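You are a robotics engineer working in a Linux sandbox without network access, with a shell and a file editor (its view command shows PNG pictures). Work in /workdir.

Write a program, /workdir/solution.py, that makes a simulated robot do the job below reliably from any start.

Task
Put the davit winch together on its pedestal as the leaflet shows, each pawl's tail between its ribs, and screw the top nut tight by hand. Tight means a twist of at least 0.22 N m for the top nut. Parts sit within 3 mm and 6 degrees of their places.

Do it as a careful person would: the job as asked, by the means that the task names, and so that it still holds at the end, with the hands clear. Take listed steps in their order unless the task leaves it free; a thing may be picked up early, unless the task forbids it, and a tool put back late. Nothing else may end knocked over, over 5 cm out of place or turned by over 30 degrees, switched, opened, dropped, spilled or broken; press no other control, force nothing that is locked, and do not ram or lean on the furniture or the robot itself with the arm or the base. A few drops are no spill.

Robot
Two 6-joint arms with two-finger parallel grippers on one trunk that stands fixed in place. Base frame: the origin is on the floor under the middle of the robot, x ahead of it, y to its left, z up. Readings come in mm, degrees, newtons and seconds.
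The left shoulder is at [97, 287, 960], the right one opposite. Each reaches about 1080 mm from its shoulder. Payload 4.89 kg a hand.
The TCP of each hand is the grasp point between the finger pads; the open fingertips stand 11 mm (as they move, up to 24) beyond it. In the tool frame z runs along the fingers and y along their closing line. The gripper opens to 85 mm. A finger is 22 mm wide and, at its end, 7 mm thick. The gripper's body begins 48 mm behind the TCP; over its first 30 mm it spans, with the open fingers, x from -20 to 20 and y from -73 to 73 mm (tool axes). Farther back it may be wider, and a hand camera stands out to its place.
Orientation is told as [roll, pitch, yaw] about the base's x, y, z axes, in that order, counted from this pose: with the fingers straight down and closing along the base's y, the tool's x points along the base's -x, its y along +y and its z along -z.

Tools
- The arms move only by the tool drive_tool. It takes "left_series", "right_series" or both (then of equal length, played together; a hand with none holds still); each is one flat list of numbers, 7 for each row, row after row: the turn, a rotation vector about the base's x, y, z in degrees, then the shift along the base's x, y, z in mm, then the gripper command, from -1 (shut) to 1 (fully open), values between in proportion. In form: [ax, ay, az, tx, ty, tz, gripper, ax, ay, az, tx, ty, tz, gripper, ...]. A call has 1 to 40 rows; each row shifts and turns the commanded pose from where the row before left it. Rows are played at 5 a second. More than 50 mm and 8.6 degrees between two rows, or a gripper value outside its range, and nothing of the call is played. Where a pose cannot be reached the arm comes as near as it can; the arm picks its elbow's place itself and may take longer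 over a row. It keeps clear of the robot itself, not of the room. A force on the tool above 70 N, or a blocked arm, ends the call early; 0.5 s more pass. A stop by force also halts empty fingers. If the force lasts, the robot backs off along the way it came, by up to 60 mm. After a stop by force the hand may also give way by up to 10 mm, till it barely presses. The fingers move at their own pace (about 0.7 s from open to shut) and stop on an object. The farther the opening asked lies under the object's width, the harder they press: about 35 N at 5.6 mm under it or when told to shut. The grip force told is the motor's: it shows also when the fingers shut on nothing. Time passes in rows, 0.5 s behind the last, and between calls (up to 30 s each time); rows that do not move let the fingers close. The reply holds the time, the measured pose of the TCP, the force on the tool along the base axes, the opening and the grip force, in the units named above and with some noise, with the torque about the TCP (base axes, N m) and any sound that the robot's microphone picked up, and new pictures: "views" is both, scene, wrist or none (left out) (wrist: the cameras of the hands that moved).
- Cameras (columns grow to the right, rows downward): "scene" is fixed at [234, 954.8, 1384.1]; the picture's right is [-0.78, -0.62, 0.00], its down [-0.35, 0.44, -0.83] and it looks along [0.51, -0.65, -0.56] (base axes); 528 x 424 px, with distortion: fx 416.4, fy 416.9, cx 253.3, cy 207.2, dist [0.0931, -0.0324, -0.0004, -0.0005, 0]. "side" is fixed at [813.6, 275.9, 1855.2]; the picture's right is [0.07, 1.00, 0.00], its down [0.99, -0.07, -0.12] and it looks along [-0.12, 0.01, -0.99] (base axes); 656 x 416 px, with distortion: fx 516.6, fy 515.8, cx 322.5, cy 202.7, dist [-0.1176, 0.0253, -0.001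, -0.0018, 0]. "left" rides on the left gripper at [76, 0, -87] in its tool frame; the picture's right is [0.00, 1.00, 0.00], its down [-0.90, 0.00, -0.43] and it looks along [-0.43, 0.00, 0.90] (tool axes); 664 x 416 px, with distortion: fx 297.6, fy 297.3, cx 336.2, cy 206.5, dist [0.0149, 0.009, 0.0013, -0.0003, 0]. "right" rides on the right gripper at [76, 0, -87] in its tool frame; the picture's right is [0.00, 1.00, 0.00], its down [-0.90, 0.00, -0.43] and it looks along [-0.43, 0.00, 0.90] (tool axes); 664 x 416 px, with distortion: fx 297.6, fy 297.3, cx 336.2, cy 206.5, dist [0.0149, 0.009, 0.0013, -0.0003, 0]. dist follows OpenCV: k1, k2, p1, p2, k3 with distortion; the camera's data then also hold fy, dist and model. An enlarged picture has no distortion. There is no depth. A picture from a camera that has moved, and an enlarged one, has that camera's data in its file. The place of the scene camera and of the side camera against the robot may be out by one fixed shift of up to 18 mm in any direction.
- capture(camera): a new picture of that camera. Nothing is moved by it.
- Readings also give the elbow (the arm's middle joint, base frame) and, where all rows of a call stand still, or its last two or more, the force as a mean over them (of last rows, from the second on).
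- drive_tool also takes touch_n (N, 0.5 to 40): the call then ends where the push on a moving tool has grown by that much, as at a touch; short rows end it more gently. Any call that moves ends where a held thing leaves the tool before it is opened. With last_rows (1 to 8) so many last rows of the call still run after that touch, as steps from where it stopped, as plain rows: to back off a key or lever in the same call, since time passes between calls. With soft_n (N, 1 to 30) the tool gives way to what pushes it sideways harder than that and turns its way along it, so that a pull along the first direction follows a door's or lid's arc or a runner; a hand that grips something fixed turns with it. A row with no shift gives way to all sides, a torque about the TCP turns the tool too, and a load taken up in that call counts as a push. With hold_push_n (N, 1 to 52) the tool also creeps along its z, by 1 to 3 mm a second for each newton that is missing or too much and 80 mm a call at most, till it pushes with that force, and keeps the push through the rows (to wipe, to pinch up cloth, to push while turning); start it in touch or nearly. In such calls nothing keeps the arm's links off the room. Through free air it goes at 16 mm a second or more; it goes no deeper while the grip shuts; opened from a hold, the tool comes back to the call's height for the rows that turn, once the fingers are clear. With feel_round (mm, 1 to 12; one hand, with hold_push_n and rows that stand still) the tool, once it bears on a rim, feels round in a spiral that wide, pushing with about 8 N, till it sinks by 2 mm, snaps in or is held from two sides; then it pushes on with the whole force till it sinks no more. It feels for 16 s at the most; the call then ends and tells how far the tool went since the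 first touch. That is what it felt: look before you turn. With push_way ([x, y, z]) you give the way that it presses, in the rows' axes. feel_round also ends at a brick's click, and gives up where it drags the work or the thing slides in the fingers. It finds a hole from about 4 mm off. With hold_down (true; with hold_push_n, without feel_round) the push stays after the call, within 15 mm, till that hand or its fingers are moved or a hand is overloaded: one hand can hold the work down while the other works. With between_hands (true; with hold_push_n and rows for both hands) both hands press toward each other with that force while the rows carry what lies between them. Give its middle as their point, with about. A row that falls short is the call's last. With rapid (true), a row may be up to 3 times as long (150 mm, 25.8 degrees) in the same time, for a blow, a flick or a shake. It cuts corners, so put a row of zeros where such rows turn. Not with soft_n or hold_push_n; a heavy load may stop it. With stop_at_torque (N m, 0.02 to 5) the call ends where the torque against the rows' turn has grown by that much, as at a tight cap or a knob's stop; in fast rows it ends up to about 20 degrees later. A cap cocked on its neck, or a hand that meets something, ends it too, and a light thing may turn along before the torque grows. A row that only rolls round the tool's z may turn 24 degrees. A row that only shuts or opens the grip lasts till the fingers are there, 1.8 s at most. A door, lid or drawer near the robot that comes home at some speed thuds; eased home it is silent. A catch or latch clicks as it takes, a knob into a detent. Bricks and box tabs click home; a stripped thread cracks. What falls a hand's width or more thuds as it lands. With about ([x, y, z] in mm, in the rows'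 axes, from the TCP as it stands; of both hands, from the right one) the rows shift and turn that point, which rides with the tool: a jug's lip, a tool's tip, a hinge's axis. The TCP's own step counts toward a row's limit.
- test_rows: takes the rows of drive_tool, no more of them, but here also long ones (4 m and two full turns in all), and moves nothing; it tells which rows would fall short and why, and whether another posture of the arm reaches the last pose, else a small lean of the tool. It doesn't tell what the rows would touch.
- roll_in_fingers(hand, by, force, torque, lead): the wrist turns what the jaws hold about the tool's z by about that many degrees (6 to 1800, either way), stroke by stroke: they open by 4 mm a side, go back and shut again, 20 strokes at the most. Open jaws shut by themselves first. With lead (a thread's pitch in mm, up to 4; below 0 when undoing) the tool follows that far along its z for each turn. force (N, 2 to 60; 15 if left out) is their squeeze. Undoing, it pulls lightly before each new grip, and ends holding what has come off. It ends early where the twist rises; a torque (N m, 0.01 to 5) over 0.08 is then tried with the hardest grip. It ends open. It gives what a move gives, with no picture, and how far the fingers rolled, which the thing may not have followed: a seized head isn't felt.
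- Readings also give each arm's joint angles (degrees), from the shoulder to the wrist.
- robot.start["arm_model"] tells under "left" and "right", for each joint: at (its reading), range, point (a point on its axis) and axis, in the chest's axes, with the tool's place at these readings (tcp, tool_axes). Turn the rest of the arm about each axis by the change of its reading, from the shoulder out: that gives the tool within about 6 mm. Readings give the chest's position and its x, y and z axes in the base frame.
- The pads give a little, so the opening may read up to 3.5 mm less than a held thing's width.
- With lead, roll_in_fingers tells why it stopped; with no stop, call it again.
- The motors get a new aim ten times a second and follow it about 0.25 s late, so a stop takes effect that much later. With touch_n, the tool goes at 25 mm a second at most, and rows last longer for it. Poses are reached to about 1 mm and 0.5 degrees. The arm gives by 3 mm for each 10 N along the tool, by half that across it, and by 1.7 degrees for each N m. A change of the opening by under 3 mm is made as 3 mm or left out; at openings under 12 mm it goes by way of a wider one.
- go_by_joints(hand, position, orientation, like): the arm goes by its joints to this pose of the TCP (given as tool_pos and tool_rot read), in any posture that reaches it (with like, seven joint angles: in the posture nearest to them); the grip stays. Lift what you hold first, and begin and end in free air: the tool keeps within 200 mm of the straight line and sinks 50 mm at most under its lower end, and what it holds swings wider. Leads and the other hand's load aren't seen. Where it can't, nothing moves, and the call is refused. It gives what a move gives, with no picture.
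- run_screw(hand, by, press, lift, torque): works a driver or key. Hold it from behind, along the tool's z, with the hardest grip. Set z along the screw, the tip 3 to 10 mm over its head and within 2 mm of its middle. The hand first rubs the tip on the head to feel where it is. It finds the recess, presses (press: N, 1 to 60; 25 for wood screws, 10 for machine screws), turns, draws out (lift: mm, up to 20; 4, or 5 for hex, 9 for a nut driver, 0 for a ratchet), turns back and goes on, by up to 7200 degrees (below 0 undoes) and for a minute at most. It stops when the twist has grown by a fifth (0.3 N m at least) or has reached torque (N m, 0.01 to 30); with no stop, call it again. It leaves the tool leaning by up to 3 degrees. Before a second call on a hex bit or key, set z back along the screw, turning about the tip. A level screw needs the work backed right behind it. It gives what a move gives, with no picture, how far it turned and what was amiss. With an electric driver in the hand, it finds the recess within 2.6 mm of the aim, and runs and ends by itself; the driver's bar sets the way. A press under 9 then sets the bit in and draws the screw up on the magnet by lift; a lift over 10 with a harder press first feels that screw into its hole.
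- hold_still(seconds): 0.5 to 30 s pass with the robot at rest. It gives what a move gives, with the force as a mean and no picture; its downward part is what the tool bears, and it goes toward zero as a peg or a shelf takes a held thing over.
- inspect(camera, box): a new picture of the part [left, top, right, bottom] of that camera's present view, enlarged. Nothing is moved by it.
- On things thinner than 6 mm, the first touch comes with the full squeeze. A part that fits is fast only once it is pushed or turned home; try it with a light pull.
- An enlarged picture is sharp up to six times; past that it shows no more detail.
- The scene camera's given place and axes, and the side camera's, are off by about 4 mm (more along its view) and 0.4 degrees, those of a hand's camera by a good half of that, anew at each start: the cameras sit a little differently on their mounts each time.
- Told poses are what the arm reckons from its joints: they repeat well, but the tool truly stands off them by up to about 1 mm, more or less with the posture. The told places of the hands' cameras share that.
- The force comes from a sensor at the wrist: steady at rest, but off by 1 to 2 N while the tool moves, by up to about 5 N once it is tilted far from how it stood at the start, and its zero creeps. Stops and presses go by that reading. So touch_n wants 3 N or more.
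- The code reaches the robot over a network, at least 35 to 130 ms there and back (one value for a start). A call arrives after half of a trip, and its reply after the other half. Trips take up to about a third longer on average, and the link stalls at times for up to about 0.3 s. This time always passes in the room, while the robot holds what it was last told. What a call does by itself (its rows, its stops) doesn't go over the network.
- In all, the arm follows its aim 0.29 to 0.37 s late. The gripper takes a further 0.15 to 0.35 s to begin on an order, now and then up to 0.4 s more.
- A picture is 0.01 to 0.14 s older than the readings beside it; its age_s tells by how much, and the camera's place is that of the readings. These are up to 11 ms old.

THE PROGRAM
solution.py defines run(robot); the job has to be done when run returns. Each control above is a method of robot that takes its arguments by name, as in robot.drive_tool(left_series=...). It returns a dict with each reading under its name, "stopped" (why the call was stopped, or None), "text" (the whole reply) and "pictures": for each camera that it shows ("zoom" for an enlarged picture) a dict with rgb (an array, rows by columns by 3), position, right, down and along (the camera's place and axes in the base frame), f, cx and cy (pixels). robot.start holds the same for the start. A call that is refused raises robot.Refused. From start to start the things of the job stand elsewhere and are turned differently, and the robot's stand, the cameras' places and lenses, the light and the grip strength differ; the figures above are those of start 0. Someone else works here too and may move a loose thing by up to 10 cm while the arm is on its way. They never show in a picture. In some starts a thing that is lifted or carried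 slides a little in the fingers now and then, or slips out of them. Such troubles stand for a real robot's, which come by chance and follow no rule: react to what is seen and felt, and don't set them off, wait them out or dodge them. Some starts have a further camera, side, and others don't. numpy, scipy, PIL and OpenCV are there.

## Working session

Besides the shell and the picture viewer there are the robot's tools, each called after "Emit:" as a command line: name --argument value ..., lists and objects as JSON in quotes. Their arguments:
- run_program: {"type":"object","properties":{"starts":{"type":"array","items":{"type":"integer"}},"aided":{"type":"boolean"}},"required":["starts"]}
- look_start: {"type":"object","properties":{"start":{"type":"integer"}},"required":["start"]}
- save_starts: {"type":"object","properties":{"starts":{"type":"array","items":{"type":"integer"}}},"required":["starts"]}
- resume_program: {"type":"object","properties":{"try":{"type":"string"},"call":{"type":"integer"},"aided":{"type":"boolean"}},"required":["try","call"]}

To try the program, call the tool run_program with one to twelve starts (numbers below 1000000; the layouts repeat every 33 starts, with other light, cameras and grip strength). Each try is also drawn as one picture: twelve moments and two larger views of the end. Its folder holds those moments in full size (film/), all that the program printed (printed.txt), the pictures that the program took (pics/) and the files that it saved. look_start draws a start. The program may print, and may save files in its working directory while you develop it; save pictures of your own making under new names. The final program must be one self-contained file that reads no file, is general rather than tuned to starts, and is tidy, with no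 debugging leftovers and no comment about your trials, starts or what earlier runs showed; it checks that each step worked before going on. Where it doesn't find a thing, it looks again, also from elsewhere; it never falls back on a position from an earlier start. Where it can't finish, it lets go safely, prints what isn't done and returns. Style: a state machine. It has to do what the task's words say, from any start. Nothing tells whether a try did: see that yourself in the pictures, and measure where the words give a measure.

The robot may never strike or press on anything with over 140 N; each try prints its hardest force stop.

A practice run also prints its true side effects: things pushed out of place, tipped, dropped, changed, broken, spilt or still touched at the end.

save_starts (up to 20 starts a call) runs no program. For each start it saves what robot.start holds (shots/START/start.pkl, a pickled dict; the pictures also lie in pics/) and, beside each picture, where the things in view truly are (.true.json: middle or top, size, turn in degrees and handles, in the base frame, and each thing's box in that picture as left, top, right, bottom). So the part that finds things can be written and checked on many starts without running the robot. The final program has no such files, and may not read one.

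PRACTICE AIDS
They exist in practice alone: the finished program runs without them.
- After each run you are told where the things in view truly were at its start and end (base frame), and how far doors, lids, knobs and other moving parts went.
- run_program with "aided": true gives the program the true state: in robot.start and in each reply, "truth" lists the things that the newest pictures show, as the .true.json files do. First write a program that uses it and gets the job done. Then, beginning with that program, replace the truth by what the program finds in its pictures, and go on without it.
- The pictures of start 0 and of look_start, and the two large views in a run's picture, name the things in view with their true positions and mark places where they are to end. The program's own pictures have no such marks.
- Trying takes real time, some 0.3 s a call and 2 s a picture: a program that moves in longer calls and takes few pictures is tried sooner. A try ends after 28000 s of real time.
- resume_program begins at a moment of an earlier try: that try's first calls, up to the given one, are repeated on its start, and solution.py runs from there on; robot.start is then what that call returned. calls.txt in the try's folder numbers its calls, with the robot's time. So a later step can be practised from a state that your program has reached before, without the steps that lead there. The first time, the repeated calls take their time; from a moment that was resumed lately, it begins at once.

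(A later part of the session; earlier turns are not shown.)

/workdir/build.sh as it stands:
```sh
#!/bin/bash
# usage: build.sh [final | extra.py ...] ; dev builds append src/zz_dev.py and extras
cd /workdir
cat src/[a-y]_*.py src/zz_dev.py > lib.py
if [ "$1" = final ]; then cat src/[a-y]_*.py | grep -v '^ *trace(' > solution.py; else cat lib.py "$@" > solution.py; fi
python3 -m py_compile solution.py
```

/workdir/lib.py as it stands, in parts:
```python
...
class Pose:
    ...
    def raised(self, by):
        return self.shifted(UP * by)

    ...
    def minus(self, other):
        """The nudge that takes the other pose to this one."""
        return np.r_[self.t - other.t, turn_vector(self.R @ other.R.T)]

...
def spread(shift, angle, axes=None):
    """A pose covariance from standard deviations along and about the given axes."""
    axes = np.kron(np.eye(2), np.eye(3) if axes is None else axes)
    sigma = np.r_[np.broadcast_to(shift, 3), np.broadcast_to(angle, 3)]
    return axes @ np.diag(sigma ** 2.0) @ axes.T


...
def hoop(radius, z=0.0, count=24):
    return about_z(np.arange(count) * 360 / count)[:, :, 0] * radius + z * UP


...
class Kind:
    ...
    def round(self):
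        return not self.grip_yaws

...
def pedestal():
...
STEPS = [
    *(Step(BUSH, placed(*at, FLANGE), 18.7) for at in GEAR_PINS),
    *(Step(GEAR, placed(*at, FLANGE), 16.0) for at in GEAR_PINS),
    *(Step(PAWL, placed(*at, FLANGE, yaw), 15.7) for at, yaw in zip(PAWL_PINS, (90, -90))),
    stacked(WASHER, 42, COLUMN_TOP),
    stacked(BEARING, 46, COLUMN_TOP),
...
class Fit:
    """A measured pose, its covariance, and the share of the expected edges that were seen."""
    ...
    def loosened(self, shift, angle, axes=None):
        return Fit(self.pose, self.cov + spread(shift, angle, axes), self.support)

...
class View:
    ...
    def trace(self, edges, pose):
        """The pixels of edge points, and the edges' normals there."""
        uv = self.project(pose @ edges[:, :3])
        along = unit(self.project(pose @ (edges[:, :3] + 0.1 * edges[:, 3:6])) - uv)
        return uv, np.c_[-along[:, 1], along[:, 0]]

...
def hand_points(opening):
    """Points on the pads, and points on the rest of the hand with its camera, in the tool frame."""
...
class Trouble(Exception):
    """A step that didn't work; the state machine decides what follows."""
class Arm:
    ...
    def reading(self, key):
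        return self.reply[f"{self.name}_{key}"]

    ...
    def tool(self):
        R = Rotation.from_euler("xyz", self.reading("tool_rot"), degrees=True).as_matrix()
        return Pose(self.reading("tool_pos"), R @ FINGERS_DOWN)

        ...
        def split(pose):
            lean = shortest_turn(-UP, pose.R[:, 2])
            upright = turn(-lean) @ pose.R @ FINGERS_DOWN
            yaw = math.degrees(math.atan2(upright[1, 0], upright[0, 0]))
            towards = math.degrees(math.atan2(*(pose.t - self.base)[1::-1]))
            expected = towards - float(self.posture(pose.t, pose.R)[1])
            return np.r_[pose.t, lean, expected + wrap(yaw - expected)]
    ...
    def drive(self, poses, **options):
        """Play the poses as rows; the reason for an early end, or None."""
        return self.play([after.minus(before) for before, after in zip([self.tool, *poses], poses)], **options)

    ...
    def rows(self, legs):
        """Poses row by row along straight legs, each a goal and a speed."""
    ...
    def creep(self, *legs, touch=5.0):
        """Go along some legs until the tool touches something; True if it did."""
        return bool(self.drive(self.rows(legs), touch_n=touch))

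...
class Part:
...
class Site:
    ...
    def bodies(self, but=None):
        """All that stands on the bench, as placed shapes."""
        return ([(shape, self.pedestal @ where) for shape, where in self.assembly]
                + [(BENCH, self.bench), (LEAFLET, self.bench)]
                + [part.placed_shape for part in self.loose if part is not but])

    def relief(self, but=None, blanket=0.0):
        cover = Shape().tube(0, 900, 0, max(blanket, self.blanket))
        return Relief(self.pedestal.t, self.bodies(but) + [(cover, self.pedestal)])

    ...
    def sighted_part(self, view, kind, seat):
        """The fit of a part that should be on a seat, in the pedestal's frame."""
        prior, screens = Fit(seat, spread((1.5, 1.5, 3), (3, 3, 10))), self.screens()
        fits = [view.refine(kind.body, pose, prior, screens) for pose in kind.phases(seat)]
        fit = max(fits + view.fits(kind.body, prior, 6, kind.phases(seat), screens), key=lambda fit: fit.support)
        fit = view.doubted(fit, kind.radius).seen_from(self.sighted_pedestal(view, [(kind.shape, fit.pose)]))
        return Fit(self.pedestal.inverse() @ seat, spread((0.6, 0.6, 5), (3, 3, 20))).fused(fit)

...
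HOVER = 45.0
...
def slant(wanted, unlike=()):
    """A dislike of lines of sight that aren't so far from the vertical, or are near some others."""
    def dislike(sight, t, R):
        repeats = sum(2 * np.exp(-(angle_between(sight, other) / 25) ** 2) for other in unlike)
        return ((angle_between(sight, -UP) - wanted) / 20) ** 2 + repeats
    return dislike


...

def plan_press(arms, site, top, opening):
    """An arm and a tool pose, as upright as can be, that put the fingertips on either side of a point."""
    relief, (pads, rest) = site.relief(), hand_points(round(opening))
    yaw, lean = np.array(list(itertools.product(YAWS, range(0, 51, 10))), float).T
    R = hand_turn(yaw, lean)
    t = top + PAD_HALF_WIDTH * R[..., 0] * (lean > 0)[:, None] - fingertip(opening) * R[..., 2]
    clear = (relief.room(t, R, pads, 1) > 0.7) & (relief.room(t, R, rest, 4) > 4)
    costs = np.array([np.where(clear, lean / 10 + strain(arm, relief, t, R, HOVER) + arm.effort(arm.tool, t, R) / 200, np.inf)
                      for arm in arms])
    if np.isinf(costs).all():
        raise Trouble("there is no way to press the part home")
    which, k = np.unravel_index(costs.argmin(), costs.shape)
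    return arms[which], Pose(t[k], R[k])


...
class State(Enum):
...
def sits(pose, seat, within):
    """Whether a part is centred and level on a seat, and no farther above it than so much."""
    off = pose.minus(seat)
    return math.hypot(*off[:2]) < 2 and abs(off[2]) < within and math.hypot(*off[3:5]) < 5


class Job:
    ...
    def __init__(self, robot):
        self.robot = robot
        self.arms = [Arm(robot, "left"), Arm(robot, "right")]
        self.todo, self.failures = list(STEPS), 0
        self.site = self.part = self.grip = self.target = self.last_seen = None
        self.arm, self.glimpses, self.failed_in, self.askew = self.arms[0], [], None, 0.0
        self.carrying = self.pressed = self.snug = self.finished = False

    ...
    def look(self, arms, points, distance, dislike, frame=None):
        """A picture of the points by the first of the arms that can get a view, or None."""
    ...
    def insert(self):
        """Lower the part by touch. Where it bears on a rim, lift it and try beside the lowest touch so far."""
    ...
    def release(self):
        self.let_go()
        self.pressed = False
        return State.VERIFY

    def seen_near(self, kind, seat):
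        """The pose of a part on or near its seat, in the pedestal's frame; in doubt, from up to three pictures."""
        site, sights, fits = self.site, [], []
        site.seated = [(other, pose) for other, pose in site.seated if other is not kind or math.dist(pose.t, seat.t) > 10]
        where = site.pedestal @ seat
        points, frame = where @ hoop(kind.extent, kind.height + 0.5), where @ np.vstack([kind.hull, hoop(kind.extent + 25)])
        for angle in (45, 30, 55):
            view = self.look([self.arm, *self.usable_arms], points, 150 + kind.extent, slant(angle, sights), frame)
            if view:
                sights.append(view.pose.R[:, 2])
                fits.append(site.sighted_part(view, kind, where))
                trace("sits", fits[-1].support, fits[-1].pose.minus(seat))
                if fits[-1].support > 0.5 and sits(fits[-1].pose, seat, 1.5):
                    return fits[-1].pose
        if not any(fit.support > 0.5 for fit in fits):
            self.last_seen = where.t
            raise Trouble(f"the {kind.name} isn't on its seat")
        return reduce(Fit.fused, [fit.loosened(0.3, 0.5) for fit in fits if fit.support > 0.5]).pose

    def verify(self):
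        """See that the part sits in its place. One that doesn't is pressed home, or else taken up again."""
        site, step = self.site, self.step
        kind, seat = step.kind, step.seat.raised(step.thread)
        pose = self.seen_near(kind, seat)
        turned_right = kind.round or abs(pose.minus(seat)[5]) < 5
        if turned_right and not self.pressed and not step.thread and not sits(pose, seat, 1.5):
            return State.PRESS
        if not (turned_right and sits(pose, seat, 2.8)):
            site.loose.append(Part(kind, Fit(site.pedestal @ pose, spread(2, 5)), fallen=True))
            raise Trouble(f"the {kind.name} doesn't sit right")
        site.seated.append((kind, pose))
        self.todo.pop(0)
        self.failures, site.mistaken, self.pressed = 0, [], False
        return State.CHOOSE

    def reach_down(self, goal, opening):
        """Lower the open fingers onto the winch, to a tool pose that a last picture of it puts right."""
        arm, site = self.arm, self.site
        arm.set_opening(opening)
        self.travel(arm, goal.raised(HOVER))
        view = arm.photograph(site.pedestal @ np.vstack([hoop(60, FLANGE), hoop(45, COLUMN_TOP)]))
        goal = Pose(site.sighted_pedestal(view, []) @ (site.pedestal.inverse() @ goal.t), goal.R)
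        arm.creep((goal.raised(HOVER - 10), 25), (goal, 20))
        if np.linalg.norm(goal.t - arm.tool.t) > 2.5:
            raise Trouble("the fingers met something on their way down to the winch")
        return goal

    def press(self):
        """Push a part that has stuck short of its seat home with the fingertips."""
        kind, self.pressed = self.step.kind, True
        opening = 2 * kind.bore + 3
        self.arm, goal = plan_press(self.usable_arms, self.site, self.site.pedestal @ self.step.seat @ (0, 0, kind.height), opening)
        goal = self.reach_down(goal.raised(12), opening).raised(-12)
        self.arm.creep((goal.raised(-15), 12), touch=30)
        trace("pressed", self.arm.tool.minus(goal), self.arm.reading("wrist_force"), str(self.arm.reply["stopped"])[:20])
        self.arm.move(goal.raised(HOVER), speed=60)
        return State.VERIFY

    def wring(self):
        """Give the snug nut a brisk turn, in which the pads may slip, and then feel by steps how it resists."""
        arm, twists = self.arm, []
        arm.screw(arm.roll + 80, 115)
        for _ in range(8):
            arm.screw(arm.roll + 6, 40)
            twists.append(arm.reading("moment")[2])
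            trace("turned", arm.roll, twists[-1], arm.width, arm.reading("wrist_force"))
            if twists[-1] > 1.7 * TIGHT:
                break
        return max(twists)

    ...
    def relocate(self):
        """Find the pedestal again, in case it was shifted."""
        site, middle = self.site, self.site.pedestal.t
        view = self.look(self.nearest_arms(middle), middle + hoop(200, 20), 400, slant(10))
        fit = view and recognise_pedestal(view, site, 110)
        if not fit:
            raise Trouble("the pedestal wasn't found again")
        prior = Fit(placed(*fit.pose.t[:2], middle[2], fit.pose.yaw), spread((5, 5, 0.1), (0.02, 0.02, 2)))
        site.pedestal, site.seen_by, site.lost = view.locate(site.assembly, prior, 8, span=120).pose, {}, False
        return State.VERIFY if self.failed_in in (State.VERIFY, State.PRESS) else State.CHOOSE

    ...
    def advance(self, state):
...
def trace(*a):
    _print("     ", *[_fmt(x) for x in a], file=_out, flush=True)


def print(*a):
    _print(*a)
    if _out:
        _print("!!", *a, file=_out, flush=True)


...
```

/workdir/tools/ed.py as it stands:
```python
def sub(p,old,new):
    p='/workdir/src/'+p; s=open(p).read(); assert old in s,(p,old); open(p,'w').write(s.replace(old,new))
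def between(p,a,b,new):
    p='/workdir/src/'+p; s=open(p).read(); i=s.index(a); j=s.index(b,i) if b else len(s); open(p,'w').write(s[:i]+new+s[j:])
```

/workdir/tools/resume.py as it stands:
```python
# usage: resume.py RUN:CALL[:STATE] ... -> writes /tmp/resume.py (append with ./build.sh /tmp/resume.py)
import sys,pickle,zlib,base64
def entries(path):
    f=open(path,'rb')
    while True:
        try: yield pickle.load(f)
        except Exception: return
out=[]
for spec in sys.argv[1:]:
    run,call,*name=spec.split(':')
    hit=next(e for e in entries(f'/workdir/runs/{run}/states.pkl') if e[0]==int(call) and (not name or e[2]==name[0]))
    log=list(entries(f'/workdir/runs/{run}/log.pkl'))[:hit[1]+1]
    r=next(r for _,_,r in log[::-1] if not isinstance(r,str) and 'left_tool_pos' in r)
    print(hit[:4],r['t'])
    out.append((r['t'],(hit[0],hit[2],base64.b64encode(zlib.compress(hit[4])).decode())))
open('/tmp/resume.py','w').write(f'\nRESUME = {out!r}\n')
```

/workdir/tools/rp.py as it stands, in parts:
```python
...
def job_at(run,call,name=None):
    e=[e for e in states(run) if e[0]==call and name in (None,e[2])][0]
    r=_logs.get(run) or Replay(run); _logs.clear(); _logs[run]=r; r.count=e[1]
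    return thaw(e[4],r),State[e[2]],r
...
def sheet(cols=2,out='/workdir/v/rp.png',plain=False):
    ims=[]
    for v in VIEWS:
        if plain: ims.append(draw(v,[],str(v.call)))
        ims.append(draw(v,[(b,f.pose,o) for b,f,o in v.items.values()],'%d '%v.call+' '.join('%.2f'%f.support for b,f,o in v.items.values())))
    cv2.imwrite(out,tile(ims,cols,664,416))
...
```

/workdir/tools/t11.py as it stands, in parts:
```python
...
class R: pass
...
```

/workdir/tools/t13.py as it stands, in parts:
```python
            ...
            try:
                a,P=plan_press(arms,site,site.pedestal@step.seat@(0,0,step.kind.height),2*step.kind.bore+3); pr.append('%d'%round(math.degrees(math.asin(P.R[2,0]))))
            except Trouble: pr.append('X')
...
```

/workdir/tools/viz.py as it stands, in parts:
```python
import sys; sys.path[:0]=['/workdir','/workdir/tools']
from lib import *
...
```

Emit:
run_program --starts '[70,74,77,78]'

```text
start 70: the program ran to its end; ended at 687 s after 300 calls; force stops 0; side effects: none; picture: runs/035_start70/film.png
truly, at the start (base frame, mm): winch pedestal middle [809.0, -7.0, 794.0], turned -92.0 degrees; gear bush middle [708.0, -150.0, 742.0], turned -88.0 degrees; winch gear middle [768.0, -148.0, 740.0], turned -88.0 degrees; winch pawl middle [711.0, -262.0, 740.0], turned -88.0 degrees; roller bearing middle [843.0, -151.0, 744.0], turned -88.0 degrees; thrust washer middle [921.0, -149.0, 743.0], turned -88.0 degrees; gear bush middle [709.0, -200.0, 742.0], turned -88.0 degrees; winch gear middle [770.0, -213.0, 740.0], turned -88.0 degrees; winch pawl middle [713.0, -332.0, 740.0], turned -88.0 degrees; roller bearing middle [767.0, -427.0, 735.0], turned 75.0 degrees; thrust washer middle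 [923.0, -229.0, 743.0], turned -88.0 degrees; bearing spacer middle [776.0, -280.0, 742.0], turned -88.0 degrees; winch drum middle [945.0, 350.0, 779.0], turned 131.0 degrees; lower jaw middle [905.0, 180.0, 745.0], turned -90.0 degrees; stripper ring middle [684.0, 192.0, 738.0], turned -71.0 degrees; upper jaw middle [745.0, 333.0, 744.0], turned -90.0 degrees
truly, at the end (base frame, mm): winch pedestal middle [809.0, -7.0, 794.0], turned -92.0 degrees; gear bush middle [810.0, 27.0, 755.0], turned 153.0 degrees; winch gear middle [811.0, 27.0, 754.0], turned -85.0 degrees; winch pawl middle [847.0, -9.0, 753.0], turned -93.0 degrees; roller bearing middle [809.0, -7.0, 781.0], turned -73.0 degrees; thrust washer middle [809.0, -7.0, 769.0], turned -109.0 degrees; gear bush middle [808.0, -42.0, 755.0], turned -158.0 degrees; winch gear middle [808.0, -42.0, 754.0], turned 96.0 degrees; winch pawl middle [771.0, -7.0, 753.0], turned 88.0 degrees; roller bearing middle [809.0, -7.0, 817.0], turned 108.0 degrees; thrust washer middle [923.0, -229.0, 743.0], turned -88.0 degrees; bearing spacer middle [809.0, -7.0, 799.0], turned -77.0 degrees; winch drum middle [809.0, -7.0, 800.0], turned 99.0 degrees; lower jaw middle [905.0, 180.0, 745.0], turned -90.0 degrees; stripper ring middle [684.0, 192.0, 738.0], turned -71.0 degrees; upper jaw middle [745.0, 333.0, 744.0], turned -90.0 degrees
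PRESS: the pedestal isn't where it was
RELOCATE: the pedestal wasn't found again
RELOCATE: the pedestal wasn't found again
RELOCATE: the pedestal wasn't found again
RELOCATE: the pedestal wasn't found again
RELOCATE: the pedestal wasn't found again
RELOCATE: the pedestal wasn't found again
RELOCATE: the pedestal wasn't found again
Not done: seat the drum, seat the lower jaw, seat the stripper ring, seat the upper jaw, seat the washer, seat the feeder arm, seat the shaft, seat the top nut, tighten the top nut with the feeder arm straight
real time 971 cpu 68

start 74: the program ran to its end; ended at 1052 s after 456 calls; force stops 0; side effects: none; picture: runs/035_start74/film.png
truly, at the start (base frame, mm): winch pedestal middle [778.0, -57.0, 794.0], turned -89.0 degrees; gear bush middle [660.0, -195.0, 742.0], turned -90.0 degrees; winch gear middle [720.0, -195.0, 740.0], turned -90.0 degrees; winch pawl middle [660.0, -307.0, 740.0], turned -90.0 degrees; roller bearing middle [795.0, -200.0, 744.0], turned -90.0 degrees; thrust washer middle [873.0, -200.0, 743.0], turned -90.0 degrees; gear bush middle [660.0, -245.0, 742.0], turned -90.0 degrees; winch gear middle [720.0, -260.0, 740.0], turned -90.0 degrees; winch pawl middle [660.0, -377.0, 740.0], turned -90.0 degrees; roller bearing middle [795.0, -275.0, 744.0], turned -90.0 degrees; thrust washer middle [873.0, -280.0, 743.0], turned -90.0 degrees; bearing spacer middle [725.0, -327.0, 742.0], turned -90.0 degrees; winch drum middle [902.0, 342.0, 777.0], turned -83.0 degrees; lower jaw middle [871.0, 203.0, 742.0], turned 125.0 degrees; stripper ring middle [694.0, 192.0, 740.0], turned 173.0 degrees; upper jaw middle [695.0, 283.0, 744.0], turned -90.0 degrees
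truly, at the end (base frame, mm): winch pedestal middle [778.0, -57.0, 794.0], turned -89.0 degrees; gear bush middle [778.0, -91.0, 755.0], turned 116.0 degrees; winch gear middle [777.0, -22.0, 754.0], turned -67.0 degrees; winch pawl middle [740.0, -58.0, 753.0], turned 91.0 degrees; roller bearing middle [778.0, -57.0, 817.0], turned -76.0 degrees; thrust washer middle [777.0, -57.0, 769.0], turned -107.0 degrees; gear bush middle [777.0, -22.0, 755.0], turned -75.0 degrees; winch gear middle [778.0, -91.0, 754.0], turned 114.0 degrees; winch pawl middle [816.0, -55.0, 753.0], turned -89.0 degrees; roller bearing middle [777.0, -57.0, 781.0], turned -78.0 degrees; thrust washer middle [778.0, -56.0, 843.0], turned -73.0 degrees; bearing spacer middle [778.0, -57.0, 799.0], turned -77.0 degrees; winch drum middle [778.0, -57.0, 795.0], turned -110.0 degrees; lower jaw middle [778.0, -58.0, 825.0], turned 35.0 degrees; stripper ring middle [778.0, -57.0, 831.0], turned 143.0 degrees; upper jaw middle [778.0, -57.0, 837.0], turned -116.0 degrees
The top nut bears a twist of 0.34 N m.
The top nut bears a twist of 0.49 N m.
The winch is together and its top nut is tight.
real time 1712 cpu 65

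start 77: the program ran to its end; ended at 1003 s after 436 calls; force stops 0; side effects: none; picture: runs/035_start77/film.png
truly, at the start (base frame, mm): winch pedestal middle [804.0, -100.0, 794.0], turned -94.0 degrees; gear bush middle [689.0, -258.0, 742.0], turned 176.0 degrees; winch gear middle [770.0, -245.0, 740.0], turned -90.0 degrees; winch pawl middle [710.0, -357.0, 740.0], turned -90.0 degrees; roller bearing middle [845.0, -250.0, 744.0], turned -90.0 degrees; thrust washer middle [923.0, -250.0, 743.0], turned -90.0 degrees; gear bush middle [688.0, -305.0, 742.0], turned -118.0 degrees; winch gear middle [770.0, -310.0, 740.0], turned -90.0 degrees; winch pawl middle [690.0, -421.0, 740.0], turned 132.0 degrees; roller bearing middle [845.0, -325.0, 744.0], turned -90.0 degrees; thrust washer middle [923.0, -330.0, 743.0], turned -90.0 degrees; bearing spacer middle [775.0, -377.0, 742.0], turned -90.0 degrees; winch drum middle [908.0, 261.0, 780.0], turned 109.0 degrees; lower jaw middle [905.0, 80.0, 745.0], turned -90.0 degrees; stripper ring middle [707.0, 144.0, 740.0], turned 173.0 degrees; upper jaw middle [745.0, 233.0, 744.0], turned -90.0 degrees
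truly, at the end (base frame, mm): winch pedestal middle [804.0, -100.0, 794.0], turned -94.0 degrees; gear bush middle [801.0, -134.0, 755.0], turned 15.0 degrees; winch gear middle [801.0, -134.0, 754.0], turned -87.0 degrees; winch pawl middle [766.0, -99.0, 753.0], turned 87.0 degrees; roller bearing middle [803.0, -100.0, 781.0], turned -83.0 degrees; thrust washer middle [804.0, -101.0, 843.0], turned -85.0 degrees; gear bush middle [806.0, -66.0, 755.0], turned -120.0 degrees; winch gear middle [806.0, -66.0, 754.0], turned 101.0 degrees; winch pawl middle [842.0, -102.0, 753.0], turned -94.0 degrees; roller bearing middle [803.0, -100.0, 817.0], turned -69.0 degrees; thrust washer middle [803.0, -100.0, 769.0], turned -70.0 degrees; bearing spacer middle [803.0, -101.0, 799.0], turned -6.0 degrees; winch drum middle [803.0, -100.0, 795.0], turned 75.0 degrees; lower jaw middle [803.0, -100.0, 825.0], turned -106.0 degrees; stripper ring middle [803.0, -100.0, 831.0], turned 151.0 degrees; upper jaw middle [803.0, -100.0, 837.0], turned 174.0 degrees
GRASP: the gear isn't in the fingers
INSPECT: the gear isn't where it was
The top nut bears a twist of 0.44 N m.
The winch is together and its top nut is tight.
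real time 1458 cpu 70

start 78: the program ran to its end; ended at 944 s after 427 calls; force stops 0; side effects: none; picture: runs/035_start78/film.png
truly, at the start (base frame, mm): winch pedestal middle [851.0, 95.0, 794.0], turned -85.0 degrees; gear bush middle [700.0, -25.0, 742.0], turned 0.0 degrees; winch gear middle [669.0, -211.0, 737.0], turned -97.0 degrees; winch pawl middle [710.0, -157.0, 740.0], turned -90.0 degrees; roller bearing middle [845.0, -50.0, 744.0], turned -90.0 degrees; thrust washer middle [923.0, -50.0, 743.0], turned -90.0 degrees; gear bush middle [710.0, -95.0, 742.0], turned -90.0 degrees; winch gear middle [770.0, -110.0, 740.0], turned -90.0 degrees; winch pawl middle [710.0, -227.0, 740.0], turned -90.0 degrees; roller bearing middle [845.0, -125.0, 744.0], turned -90.0 degrees; thrust washer middle [923.0, -130.0, 743.0], turned -90.0 degrees; bearing spacer middle [775.0, -177.0, 742.0], turned -90.0 degrees; winch drum middle [910.0, 401.0, 780.0], turned 92.0 degrees; lower jaw middle [905.0, 280.0, 745.0], turned -90.0 degrees; stripper ring middle [730.0, 325.0, 743.0], turned -90.0 degrees; upper jaw middle [745.0, 433.0, 744.0], turned -90.0 degrees
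truly, at the end (base frame, mm): winch pedestal middle [851.0, 95.0, 794.0], turned -85.0 degrees; gear bush middle [848.0, 128.0, 755.0], turned -143.0 degrees; winch gear middle [854.0, 61.0, 754.0], turned 177.0 degrees; winch pawl middle [889.0, 99.0, 753.0], turned -85.0 degrees; roller bearing middle [851.0, 96.0, 781.0], turned -82.0 degrees; thrust washer middle [850.0, 95.0, 844.0], turned -76.0 degrees; gear bush middle [854.0, 61.0, 755.0], turned 118.0 degrees; winch gear middle [848.0, 128.0, 754.0], turned -68.0 degrees; winch pawl middle [813.0, 91.0, 753.0], turned 95.0 degrees; roller bearing middle [851.0, 95.0, 817.0], turned -81.0 degrees; thrust washer middle [851.0, 95.0, 769.0], turned -98.0 degrees; bearing spacer middle [851.0, 95.0, 799.0], turned -71.0 degrees; winch drum middle [851.0, 95.0, 795.0], turned 65.0 degrees; lower jaw middle [852.0, 96.0, 825.0], turned -110.0 degrees; stripper ring middle [852.0, 95.0, 831.0], turned -101.0 degrees; upper jaw middle [851.0, 96.0, 837.0], turned -117.0 degrees
PRESS: the left arm was stopped: stopped in row 3 (left hand): the held thing left the tool; the commanded pose is now the measured one
The top nut bears a twist of 0.55 N m.
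The winch is together and its top nut is tight.
real time 1410 cpu 66
```

```bash
cd /workdir
for s in 70 78; do echo == $s; awk '/ALIGN drum/{f=1} /CHOOSE lower jaw/{f=0} f' runs/035_start$s/trace.txt | sed 's/stopped in row \([0-9]*\).*/stop \1/; s/  */ /g' | cut -c1-130 | head -40; done; grep -B12 -A12 "!! PRESS" runs/035_start78/trace.txt | cut -c1-150
```

```text
== 70
[255] t592 ALIGN drum
 held 0.87 [ 0.61 0.51 -1.39 1.03 0.11 -3.12] [0.15 0.04 0.49 0.07 0.08 2.15]
 pedestal 0.82 [ 0.55 -0.12 0.41 0.01 -0.05 -0.03] [ 0.1 0.3 -0.14] noise 1.47
 seat [ 0.43 -0.14 0.41 0. -0. -0.03]
[258] t597 INSERT drum
 short [ 0.08 -0.34 58.79] [-0.62 -0.34 18.79 0.11 -0.14 0. ] (-0.50 -0.50 -2.00) stop 16
 pressed [ 0.88 -0.64 4.79 -0.11 -1.14 0.13] (2.50 -0.50 -1.70) stop 15
 short [ 1.08 -0.34 7.89] [ 0.98 -0.14 5.59 0.03 0.06 0.07] (-0.30 -1.70 -2.20) stop 3
 pressed [ 1.28 -0.04 4.39 0.09 -0.64 0.1 ] (0.10 -1.70 -2.10) stop 9
[272] t623 RELEASE drum
[274] t626 VERIFY drum
 pedestal 0.86 [ 0.29 -0.22 0.3 -0.01 -0.02 -0.05] [-0.17 0.15 -0.26] noise 1.65
 sits 0.89 [0.19 0.07 4.34 0.29 1.14 3.08]
 pedestal 0.87 [ 0.66 -0.1 0.56 -0.07 0.03 -0.05] [0.24 0.25 0.04] noise 1.61
 sits 0.89 [ 0.54 -0.03 3.44 0.52 0.68 0.01]
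 pedestal 0.89 [ 0.81 -0.28 0.26 -0. -0.06 -0.08] [ 0.34 0.03 -0.21] noise 1.48
 sits 0.91 [ 0.5 0.22 3.78 0.61 0.94 -0.09]
[280] t636 PRESS drum
 pedestal 0.20 [-0.08 -0.01 0.25 0.05 0. -0.01] [-0.05 -0.13 0.04] noise 1.63
!! PRESS: the pedestal isn't where it was
[284] t648 RECOVER drum
[285] t650 RELOCATE drum
!! RELOCATE: the pedestal wasn't found again
[287] t652 RECOVER drum
[287] t652 RELOCATE drum
!! RELOCATE: the pedestal wasn't found again
[289] t656 RECOVER drum
[289] t656 RELOCATE drum
!! RELOCATE: the pedestal wasn't found again
[291] t661 RECOVER drum
[291] t661 RELOCATE drum
!! RELOCATE: the pedestal wasn't found again
[293] t665 RECOVER drum
[293] t665 RELOCATE drum
!! RELOCATE: the pedestal wasn't found again
[295] t670 RECOVER drum
[295] t670 RELOCATE drum
!! RELOCATE: the pedestal wasn't found again
[297] t674 RECOVER drum
[297] t674 RELOCATE drum
== 78
[249] t574 ALIGN drum
 held 0.80 [ 0.48 -0.01 -0.67 0.86 0.16 -2.71] [0.14 0.05 0.49 0.07 0.08 2.26]
 pedestal 0.78 [-0.34 -0.23 0.38 -0.07 0.01 0.02] [-0.03 -0.07 -0. ] noise 2.36
 seat [-0.31 -0.06 0.38 -0. 0. 0.02]
[252] t579 INSERT drum
 short [ 0.01 -0.05 58.86] [-0.19 0.25 10.46 -0.17 -0.19 -0. ] (1.00 -0.60 -2.70) stop 18
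 pressed [ 1.31 0.15 0.06 -0.28 -1.1 0.03] (0.50 -0.40 21.50) None
[256] t591 RELEASE drum
[258] t596 VERIFY drum
 pedestal 0.79 [-0.22 -0.33 0.18 -0. -0.01 -0.03] [ 0.1 -0.15 -0.21] noise 2.66
 sits 0.89 [ 0.07 -0.29 1.33 0.05 1.42 1.93]
      pressed [ 0.25 -0.18 -0.13 -0.24 -0.26 -0.03] (-5.00 -0.20 28.90) None
[91] t228 RELEASE gear
[93] t232 VERIFY gear
      pedestal 0.70 [-0.4   0.12  0.47 -0.03  0.05  0.  ] [ 0.19 -0.05 -0.3 ] noise 2.12
      sits 0.90 [ 0.21  0.76  5.28  1.12 -1.38  0.02]
      pedestal 0.78 [-0.16 -0.39  0.71 -0.01  0.02 -0.22] [ 0.39 -0.58  0.  ] noise 1.98
      sits 0.89 [ 0.22  0.12  6.3   1.37 -1.16  0.4 ]
      pedestal 0.69 [-0.36 -0.27  0.47 -0.01 -0.02 -0.06] [ 0.09 -0.26 -0.07] noise 2.06
      sits 0.92 [-0.18  0.76  5.65  1.16 -1.56  0.08]
[99] t242 PRESS gear
      pedestal 0.75 [-0.15 -0.19  0.68 -0.06  0.   -0.03] [ 0.3  -0.14  0.11] noise 2.25
      pressed [ 0.92  1.15 -0.44 -0.2  -0.52  0.3 ] (-5.30 1.40 27.50) None
!! PRESS: the left arm was stopped: stopped in row 3 (left hand): the held thing left the tool; the commanded pose is now the measured one
[105] t256 RECOVER gear
[106] t258 VERIFY gear
      pedestal 0.65 [-0.49 -0.08  0.34 -0.06  0.02  0.02] [-0.11  0.   -0.21] noise 2.12
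      sits 0.95 [ 0.19  0.31  1.51 -1.58 -0.91  2.22]
      pedestal 0.70 [ 0.01 -0.39  0.62 -0.07  0.03 -0.  ] [ 0.42 -0.31  0.11] noise 1.99
      sits 0.80 [ 0.47 -0.61  1.33 -0.85 -0.96  2.29]
[110] t265 CHOOSE gear
[110] t265 INSPECT gear
      ((0.85 [ 3.18  1.35 -2.38] 21.29) (0.85 [ 3.18  1.34 -2.4 ] 21.29) (0.84 [ 3.18  1.35 -2.38] 21.30))
[113] t276 APPROACH gear
      right lean 30.00 cost 1.46 drop 0.00 
      ((0.85 0.96 2.83) (0.85 0.96 2.82) (0.84 0.96 2.83))
```

View /workdir/runs/035_start74/film.png

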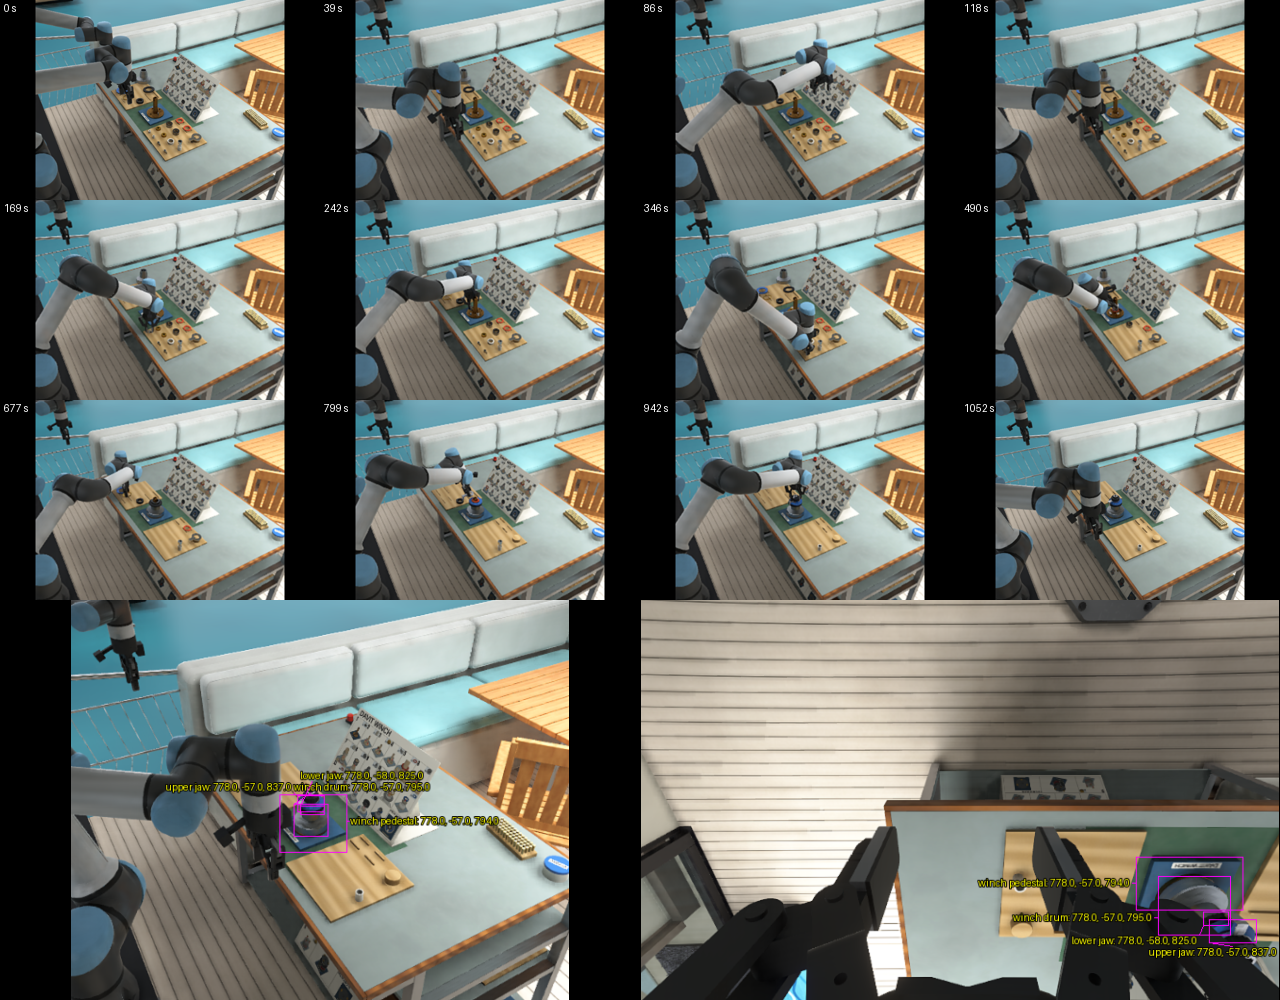

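```bash
cd /workdir; for s in 74 77 78; do echo == $s; awk '/TIGHTEN/{f=1} f' runs/035_start$s/trace.txt | grep -v "pedestal" | sed 's/  */ /g' | cut -c1-110; done; grep -B8 -A14 "!! GRASP" runs/035_start77/trace.txt | cut -c1-150
```

```text
== 74
[390] t907 TIGHTEN 
 brisk 150.03 51.60 (-1.30 0.60 0.00) (-0.09 -0.15 0.01) False
 brisk 150.04 51.60 (-2.30 1.00 -0.20) (-0.15 -0.26 0.03) False
 brisk 150.45 51.60 (-0.50 1.10 2.10) (-0.42 -0.26 0.03) False
 brisk 20.27 51.30 (-0.80 0.30 0.20) (-0.08 -0.11 -0.06) True
 turned -64.51 0.31 50.50 (0.70 1.70 0.10)
 turned -58.61 0.33 50.50 (0.40 0.30 0.10)
 turned -52.53 0.35 51.30 (-0.60 0.60 0.50)
 turned -46.43 0.32 51.60 (-0.40 0.60 0.00)
 turned -40.04 0.14 51.90 (-0.10 0.30 0.00)
 turned -34.25 0.21 51.60 (0.20 0.50 0.00)
 turned -27.95 0.03 50.80 (-0.50 0.40 0.10)
 turned -22.26 0.28 50.50 (-2.10 1.50 1.20)
!! The top nut bears a twist of 0.34 N m.
[426] t995 REVIEW 
 sits 0.95 [ 0.07 0.16 -0.37 -0.2 0.06 0.09]
 sits 0.86 [ 0.12 -0.24 -0.79 -1.51 0.05 -12.21]
[430] t999 STRAIGHTEN 
 pinched 18.00 (-3.30 1.50 2.20) (-0.05 -0.07 -0.04)
[442] t1022 TIGHTEN 
 turned -64.87 0.50 51.30 (-1.40 0.90 0.90)
!! The top nut bears a twist of 0.49 N m.
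[451] t1042 REVIEW 
 sits 0.92 [ 0.05 0.37 -0.61 -0.2 -0.14 -0.14]
 sits 0.92 [ 0.23 -0.02 -0.26 0.14 -0.3 2.05]
[455] t1047 FINISH 
!! The winch is together and its top nut is tight.
!! real time 1712 cpu 65
== 77
[402] t917 TIGHTEN 
 brisk 150.32 51.70 (0.50 1.10 2.60) (-0.16 0.07 0.04) False
 brisk 149.91 51.70 (-0.50 1.50 3.20) (-0.40 -0.12 -0.02) False
 brisk 150.05 51.70 (-0.60 0.90 -2.30) (-0.17 0.08 -0.01) False
 brisk 34.14 51.70 (0.50 1.70 -0.30) (-0.36 -0.06 -0.13) True
 turned -64.72 0.45 50.50 (-1.30 1.50 -0.30)
!! The top nut bears a twist of 0.44 N m.
[431] t994 REVIEW 
 sits 0.92 [ 0.01 0.26 -0.71 -0.29 -0.14 -0.76]
 sits 0.88 [ 0.02 -0.3 -1.19 -1.43 -0.16 -3.81]
[435] t998 FINISH 
!! The winch is together and its top nut is tight.
!! real time 1458 cpu 70
== 78
[392] t856 TIGHTEN 
 brisk 149.76 51.10 (0.40 -0.90 3.90) (0.14 0.07 0.04) False
 brisk 150.12 51.10 (-0.10 -0.50 3.90) (0.10 0.08 -0.02) False
 brisk 150.14 51.10 (-0.60 -1.20 -3.50) (0.14 0.04 0.00) False
 brisk -20.11 50.30 (-0.90 0.50 1.70) (-0.23 0.14 -0.23) True
 turned -64.37 0.22 50.30 (2.70 -2.30 0.30)
 turned -59.19 0.55 51.10 (-0.50 1.00 0.20)
!! The top nut bears a twist of 0.55 N m.
[422] t934 REVIEW 
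 sits 1.01 [0.07 0.15 0.17 0. 0.07 0.06]
 sits 0.84 [-1.02 -0.14 0.1 -0.69 -0.15 2.55]
[426] t938 FINISH 
!! The winch is together and its top nut is tight.
!! real time 1410 cpu 66
[113] t275 APPROACH gear
      right lean 20.00 cost 1.45 drop 0.00 
      ((0.85 0.92 1.05) (0.85 0.92 1.05) (0.85 0.92 1.05) (0.85 0.92 1.05) (0.85 0.92 1.05) (0.51 0.18 4.44))
      at [ -50.15 -149.8     9.91] tilt 0.10
[116] t281 GRASP gear
      right lean 20.00 cost 1.37 drop 0.00 
      miss [-0.44 -0.09  0.18 -0.09 -0.23 -0.18] (0.00 0.90 0.00) None
      width 23.20 0.10 (-0.10 0.80 0.10)
!! GRASP: the gear isn't in the fingers
[118] t287 RECOVER gear
[119] t289 CHOOSE gear
[119] t289 INSPECT gear
      ()
!! INSPECT: the gear isn't where it was
[121] t292 RECOVER gear
[121] t292 SEARCH gear
      ((0.56 gear [-111. -158.   24.] 90) (0.51 gear [-111. -160.   24.] 90) (0.31 gear [16. 49. 24.] 90) (0.17 gear [30. 22. 25.] 90))
[123] t296 CHOOSE gear
[123] t296 INSPECT gear
      ((0.92 [-18.31   4.1    9.31] 69.46) (0.92 [-18.37   4.14   9.17] 69.45) (0.83 [-7.78  7.76 -7.69] 0.12))
[125] t299 APPROACH gear
      right lean 20.00 cost 1.46 drop 2.00 
      ((0.92 0.12 2.39) (0.92 0.11 2.13) (0.83 0.91 1.78) (0.83 0.92 1.79) (0.83 0.91 1.79) (0.82 0.91 1.79) (0.82 0.92 1.79) (0.46 0.11 1.64) (0.46 0
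```

```bash
cd /workdir; cat > /tmp/e.py <<'E'
import sys; sys.path.insert(0,'/workdir/tools')
from ed import *
A,B,C,D,E,F,G=[f'{n}.py' for n in 'a_geometry b_parts c_vision d_robot e_site f_plan g_job'.split()]
between(G,'    def seen_near(','    def reach_down(','''    def seen_near(self, kind, seat):
        """Note the pose of a part on or near its seat, in the pedestal's frame; in doubt, from up to three pictures."""
        site, sights, fits = self.site, [], []
        site.seated = [(other, pose) for other, pose in site.seated if other is not kind or math.dist(pose.t, seat.t) > 20]
        where = site.pedestal @ seat
        points, frame = where @ hoop(kind.extent, kind.height + 0.5), where @ np.vstack([kind.hull, hoop(kind.extent + 25)])
        for angle in (45, 30, 55):
            view = self.look([self.arm, *self.usable_arms], points, 150 + kind.extent, slant(angle, sights), frame)
            if view:
                sights.append(view.pose.R[:, 2])
                fit = site.sighted_part(view, kind, where)
                trace("sits", fit.support, fit.pose.minus(seat))
                fits += [fit.loosened(0.3, 0.5)] * bool(fit.support > 0.5)
                if fits and sits(reduce(Fit.fused, fits).pose, seat, 1.5):
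                    break
        if not fits:
            self.last_seen = where.t
            raise Trouble(f"the {kind.name} isn't on its seat")
        site.seated.append((kind, reduce(Fit.fused, fits).pose))
        return site.seated[-1][1]

    def verify(self):
        """See that the part sits in its place. One that doesn't is pressed home, or else taken up again."""
        site, step = self.site, self.step
        kind, seat = step.kind, step.seat.raised(step.thread)
        pose = self.seen_near(kind, seat)
        turned_right = kind.round or abs(pose.minus(seat)[5]) < 5
        if turned_right and sits(pose, seat, 2.6 if self.presses or step.thread else 1.5):
            self.todo.pop(0)
            self.failures, self.presses, site.mistaken = 0, 0, []
            return State.CHOOSE
        if turned_right and self.presses < 2 and not step.thread:
            return State.PRESS
        site.seated.pop()
        site.loose.append(Part(kind, Fit(site.pedestal @ pose, spread(2, 5)), fallen=True))
        raise Trouble(f"the {kind.name} doesn't sit right")

''')
between(G,'    def press(','    def wring(','''    def press(self):
        """Push a part that has stuck short of its seat home with the fingertips."""
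        site, (kind, pose) = self.site, self.site.seated[-1]
        self.presses += 1
        opening, short = 2 * kind.bore + 3, pose.t[2] - self.step.seat.t[2]
        top = site.pedestal @ self.step.seat @ (0, 0, kind.height)
        self.arm, home = plan_press(self.usable_arms, site.relief(but=pose), top, opening)
        home = self.reach_down(home.raised(short + 6), opening).raised(-short - 6)
        self.arm.creep((home.raised(-20), 12), touch=25 + 7 * self.presses)
        trace("pressed", self.arm.tool.minus(home), self.arm.reading("wrist_force"), str(self.arm.reply["stopped"])[:20])
        self.arm.drive(self.arm.rows([(home.raised(HOVER), 60)]))
        return State.VERIFY

''')
sub(G,'''        self.pressed = False
''','''        self.presses = 0
''')
sub(G,'self.carrying = self.pressed = self.snug','self.carrying = self.snug')
sub(G,'self.todo, self.failures = list(STEPS), 0','self.todo, self.failures, self.presses = list(STEPS), 0, 0')
sub(G,'''            pose = self.seen_near(kind, seat)
            self.site.seated.append((kind, pose))
''','''            pose = self.seen_near(kind, seat)
''')
sub(G,'middle + hoop(200, 20), 400, slant(10))','middle + hoop(200, 20), 400, slant(10 + 15 * (self.failures % 3)))')
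sub(F,'def plan_press(arms, site, top, opening):','def plan_press(arms, relief, top, opening):')
sub(F,'    relief, (pads, rest) = site.relief(), hand_points(round(opening))\n    yaw, lean','    pads, rest = hand_points(round(opening))\n    yaw, lean')
sub(E,'''        """All that stands on the bench, as placed shapes."""
        return ([(shape, self.pedestal @ where) for shape, where in self.assembly]
''','''        """All that stands on the bench as placed shapes, but for one loose part or one seated part's pose."""
        return ([(shape, self.pedestal @ where) for shape, where in self.assembly if where is not but]
''')
E
python3 /tmp/e.py && ./build.sh && cd tools && cat > /tmp/a.py <<'E'
import sys,time; sys.path.insert(0,'/workdir/tools')
from rp import *
job,st,r=job_at('035_start70',274,'VERIFY')
try:
    for _ in range(2): print(st); st=job.advance(st)
except Diverged as e: print('div',e)
seated=job.site.seated
job,st,r=job_at('035_start70',285,'RELOCATE'); job.site.seated=seated; p=job.site.pedestal
try: print(job.advance(st), job.site.pedestal.minus(p))
except Diverged as e: print('div',e)
sheet(3)
E
python3 /tmp/a.py; sed -i 's/plan_press(arms,site,/plan_press(arms,site.relief(),/' t13.py; python3 resume.py 035_start70:274:VERIFY; echo "STOP_AFTER=12; LIMIT=900" >> /tmp/resume.py; cd ..; ./build.sh /tmp/resume.py
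```

```text
State.VERIFY
      pedestal 0.86 [ 0.29 -0.22  0.3  -0.01 -0.02 -0.05] [-0.17  0.15 -0.26] noise 1.65
      sits 0.89 [0.19 0.07 4.34 0.29 1.14 3.08]
      pedestal 0.87 [ 0.66 -0.1   0.56 -0.07  0.03 -0.05] [0.24 0.25 0.04] noise 1.61
      sits 0.89 [ 0.54 -0.03  3.44  0.52  0.68  0.01]
      pedestal 0.89 [ 0.81 -0.28  0.26 -0.   -0.06 -0.08] [ 0.34  0.03 -0.21] noise 1.48
      sits 0.91 [ 0.5   0.22  3.78  0.61  0.94 -0.09]
State.PRESS
      pedestal 0.69 [-0.02 -0.19  0.36 -0.    0.01  0.01] [ 0.01 -0.32  0.15] noise 1.63
PRESS: the fingers met something on their way down to the winch
State.VERIFY [ 0.25 -0.49  0.   -0.    0.   -0.  ]
(274, 274, 'VERIFY', 10) 626.1
```

Emit:
resume_program --try "035_start70" --call 274

```text
start 70: the program ran to its end; ended at 714 s after 43 calls; force stops 0; side effects: none; picture: runs/036_start70/film.png
truly, at the start (base frame, mm): winch pedestal middle [809.0, -7.0, 794.0], turned -92.0 degrees; gear bush middle [708.0, -150.0, 742.0], turned -88.0 degrees; winch gear middle [768.0, -148.0, 740.0], turned -88.0 degrees; winch pawl middle [711.0, -262.0, 740.0], turned -88.0 degrees; roller bearing middle [843.0, -151.0, 744.0], turned -88.0 degrees; thrust washer middle [921.0, -149.0, 743.0], turned -88.0 degrees; gear bush middle [709.0, -200.0, 742.0], turned -88.0 degrees; winch gear middle [770.0, -213.0, 740.0], turned -88.0 degrees; winch pawl middle [713.0, -332.0, 740.0], turned -88.0 degrees; roller bearing middle [767.0, -427.0, 735.0], turned 75.0 degrees; thrust washer middle [923.0, -229.0, 743.0], turned -88.0 degrees; bearing spacer middle [776.0, -280.0, 742.0], turned -88.0 degrees; winch drum middle [945.0, 350.0, 779.0], turned 131.0 degrees; lower jaw middle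 [905.0, 180.0, 745.0], turned -90.0 degrees; stripper ring middle [684.0, 192.0, 738.0], turned -71.0 degrees; upper jaw middle [745.0, 333.0, 744.0], turned -90.0 degrees
truly, at the end (base frame, mm): winch pedestal middle [809.0, -7.0, 794.0], turned -92.0 degrees; gear bush middle [810.0, 27.0, 755.0], turned 153.0 degrees; winch gear middle [811.0, 27.0, 754.0], turned -85.0 degrees; winch pawl middle [847.0, -9.0, 753.0], turned -93.0 degrees; roller bearing middle [809.0, -7.0, 781.0], turned -73.0 degrees; thrust washer middle [809.0, -7.0, 769.0], turned -109.0 degrees; gear bush middle [808.0, -42.0, 755.0], turned -158.0 degrees; winch gear middle [808.0, -42.0, 754.0], turned 96.0 degrees; winch pawl middle [771.0, -7.0, 753.0], turned 88.0 degrees; roller bearing middle [810.0, -7.0, 817.0], turned 108.0 degrees; thrust washer middle [923.0, -229.0, 743.0], turned -88.0 degrees; bearing spacer middle [809.0, -7.0, 799.0], turned -76.0 degrees; winch drum middle [810.0, -7.0, 796.0], turned 99.0 degrees; lower jaw middle [810.0, -8.0, 825.0], turned -99.0 degrees; stripper ring middle [685.0, 192.0, 737.0], turned -71.0 degrees; upper jaw middle [747.0, 333.0, 744.0], turned -90.0 degrees
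GRASP: the fingers met something on their way to the lower jaw
real time 103 cpu 5
```

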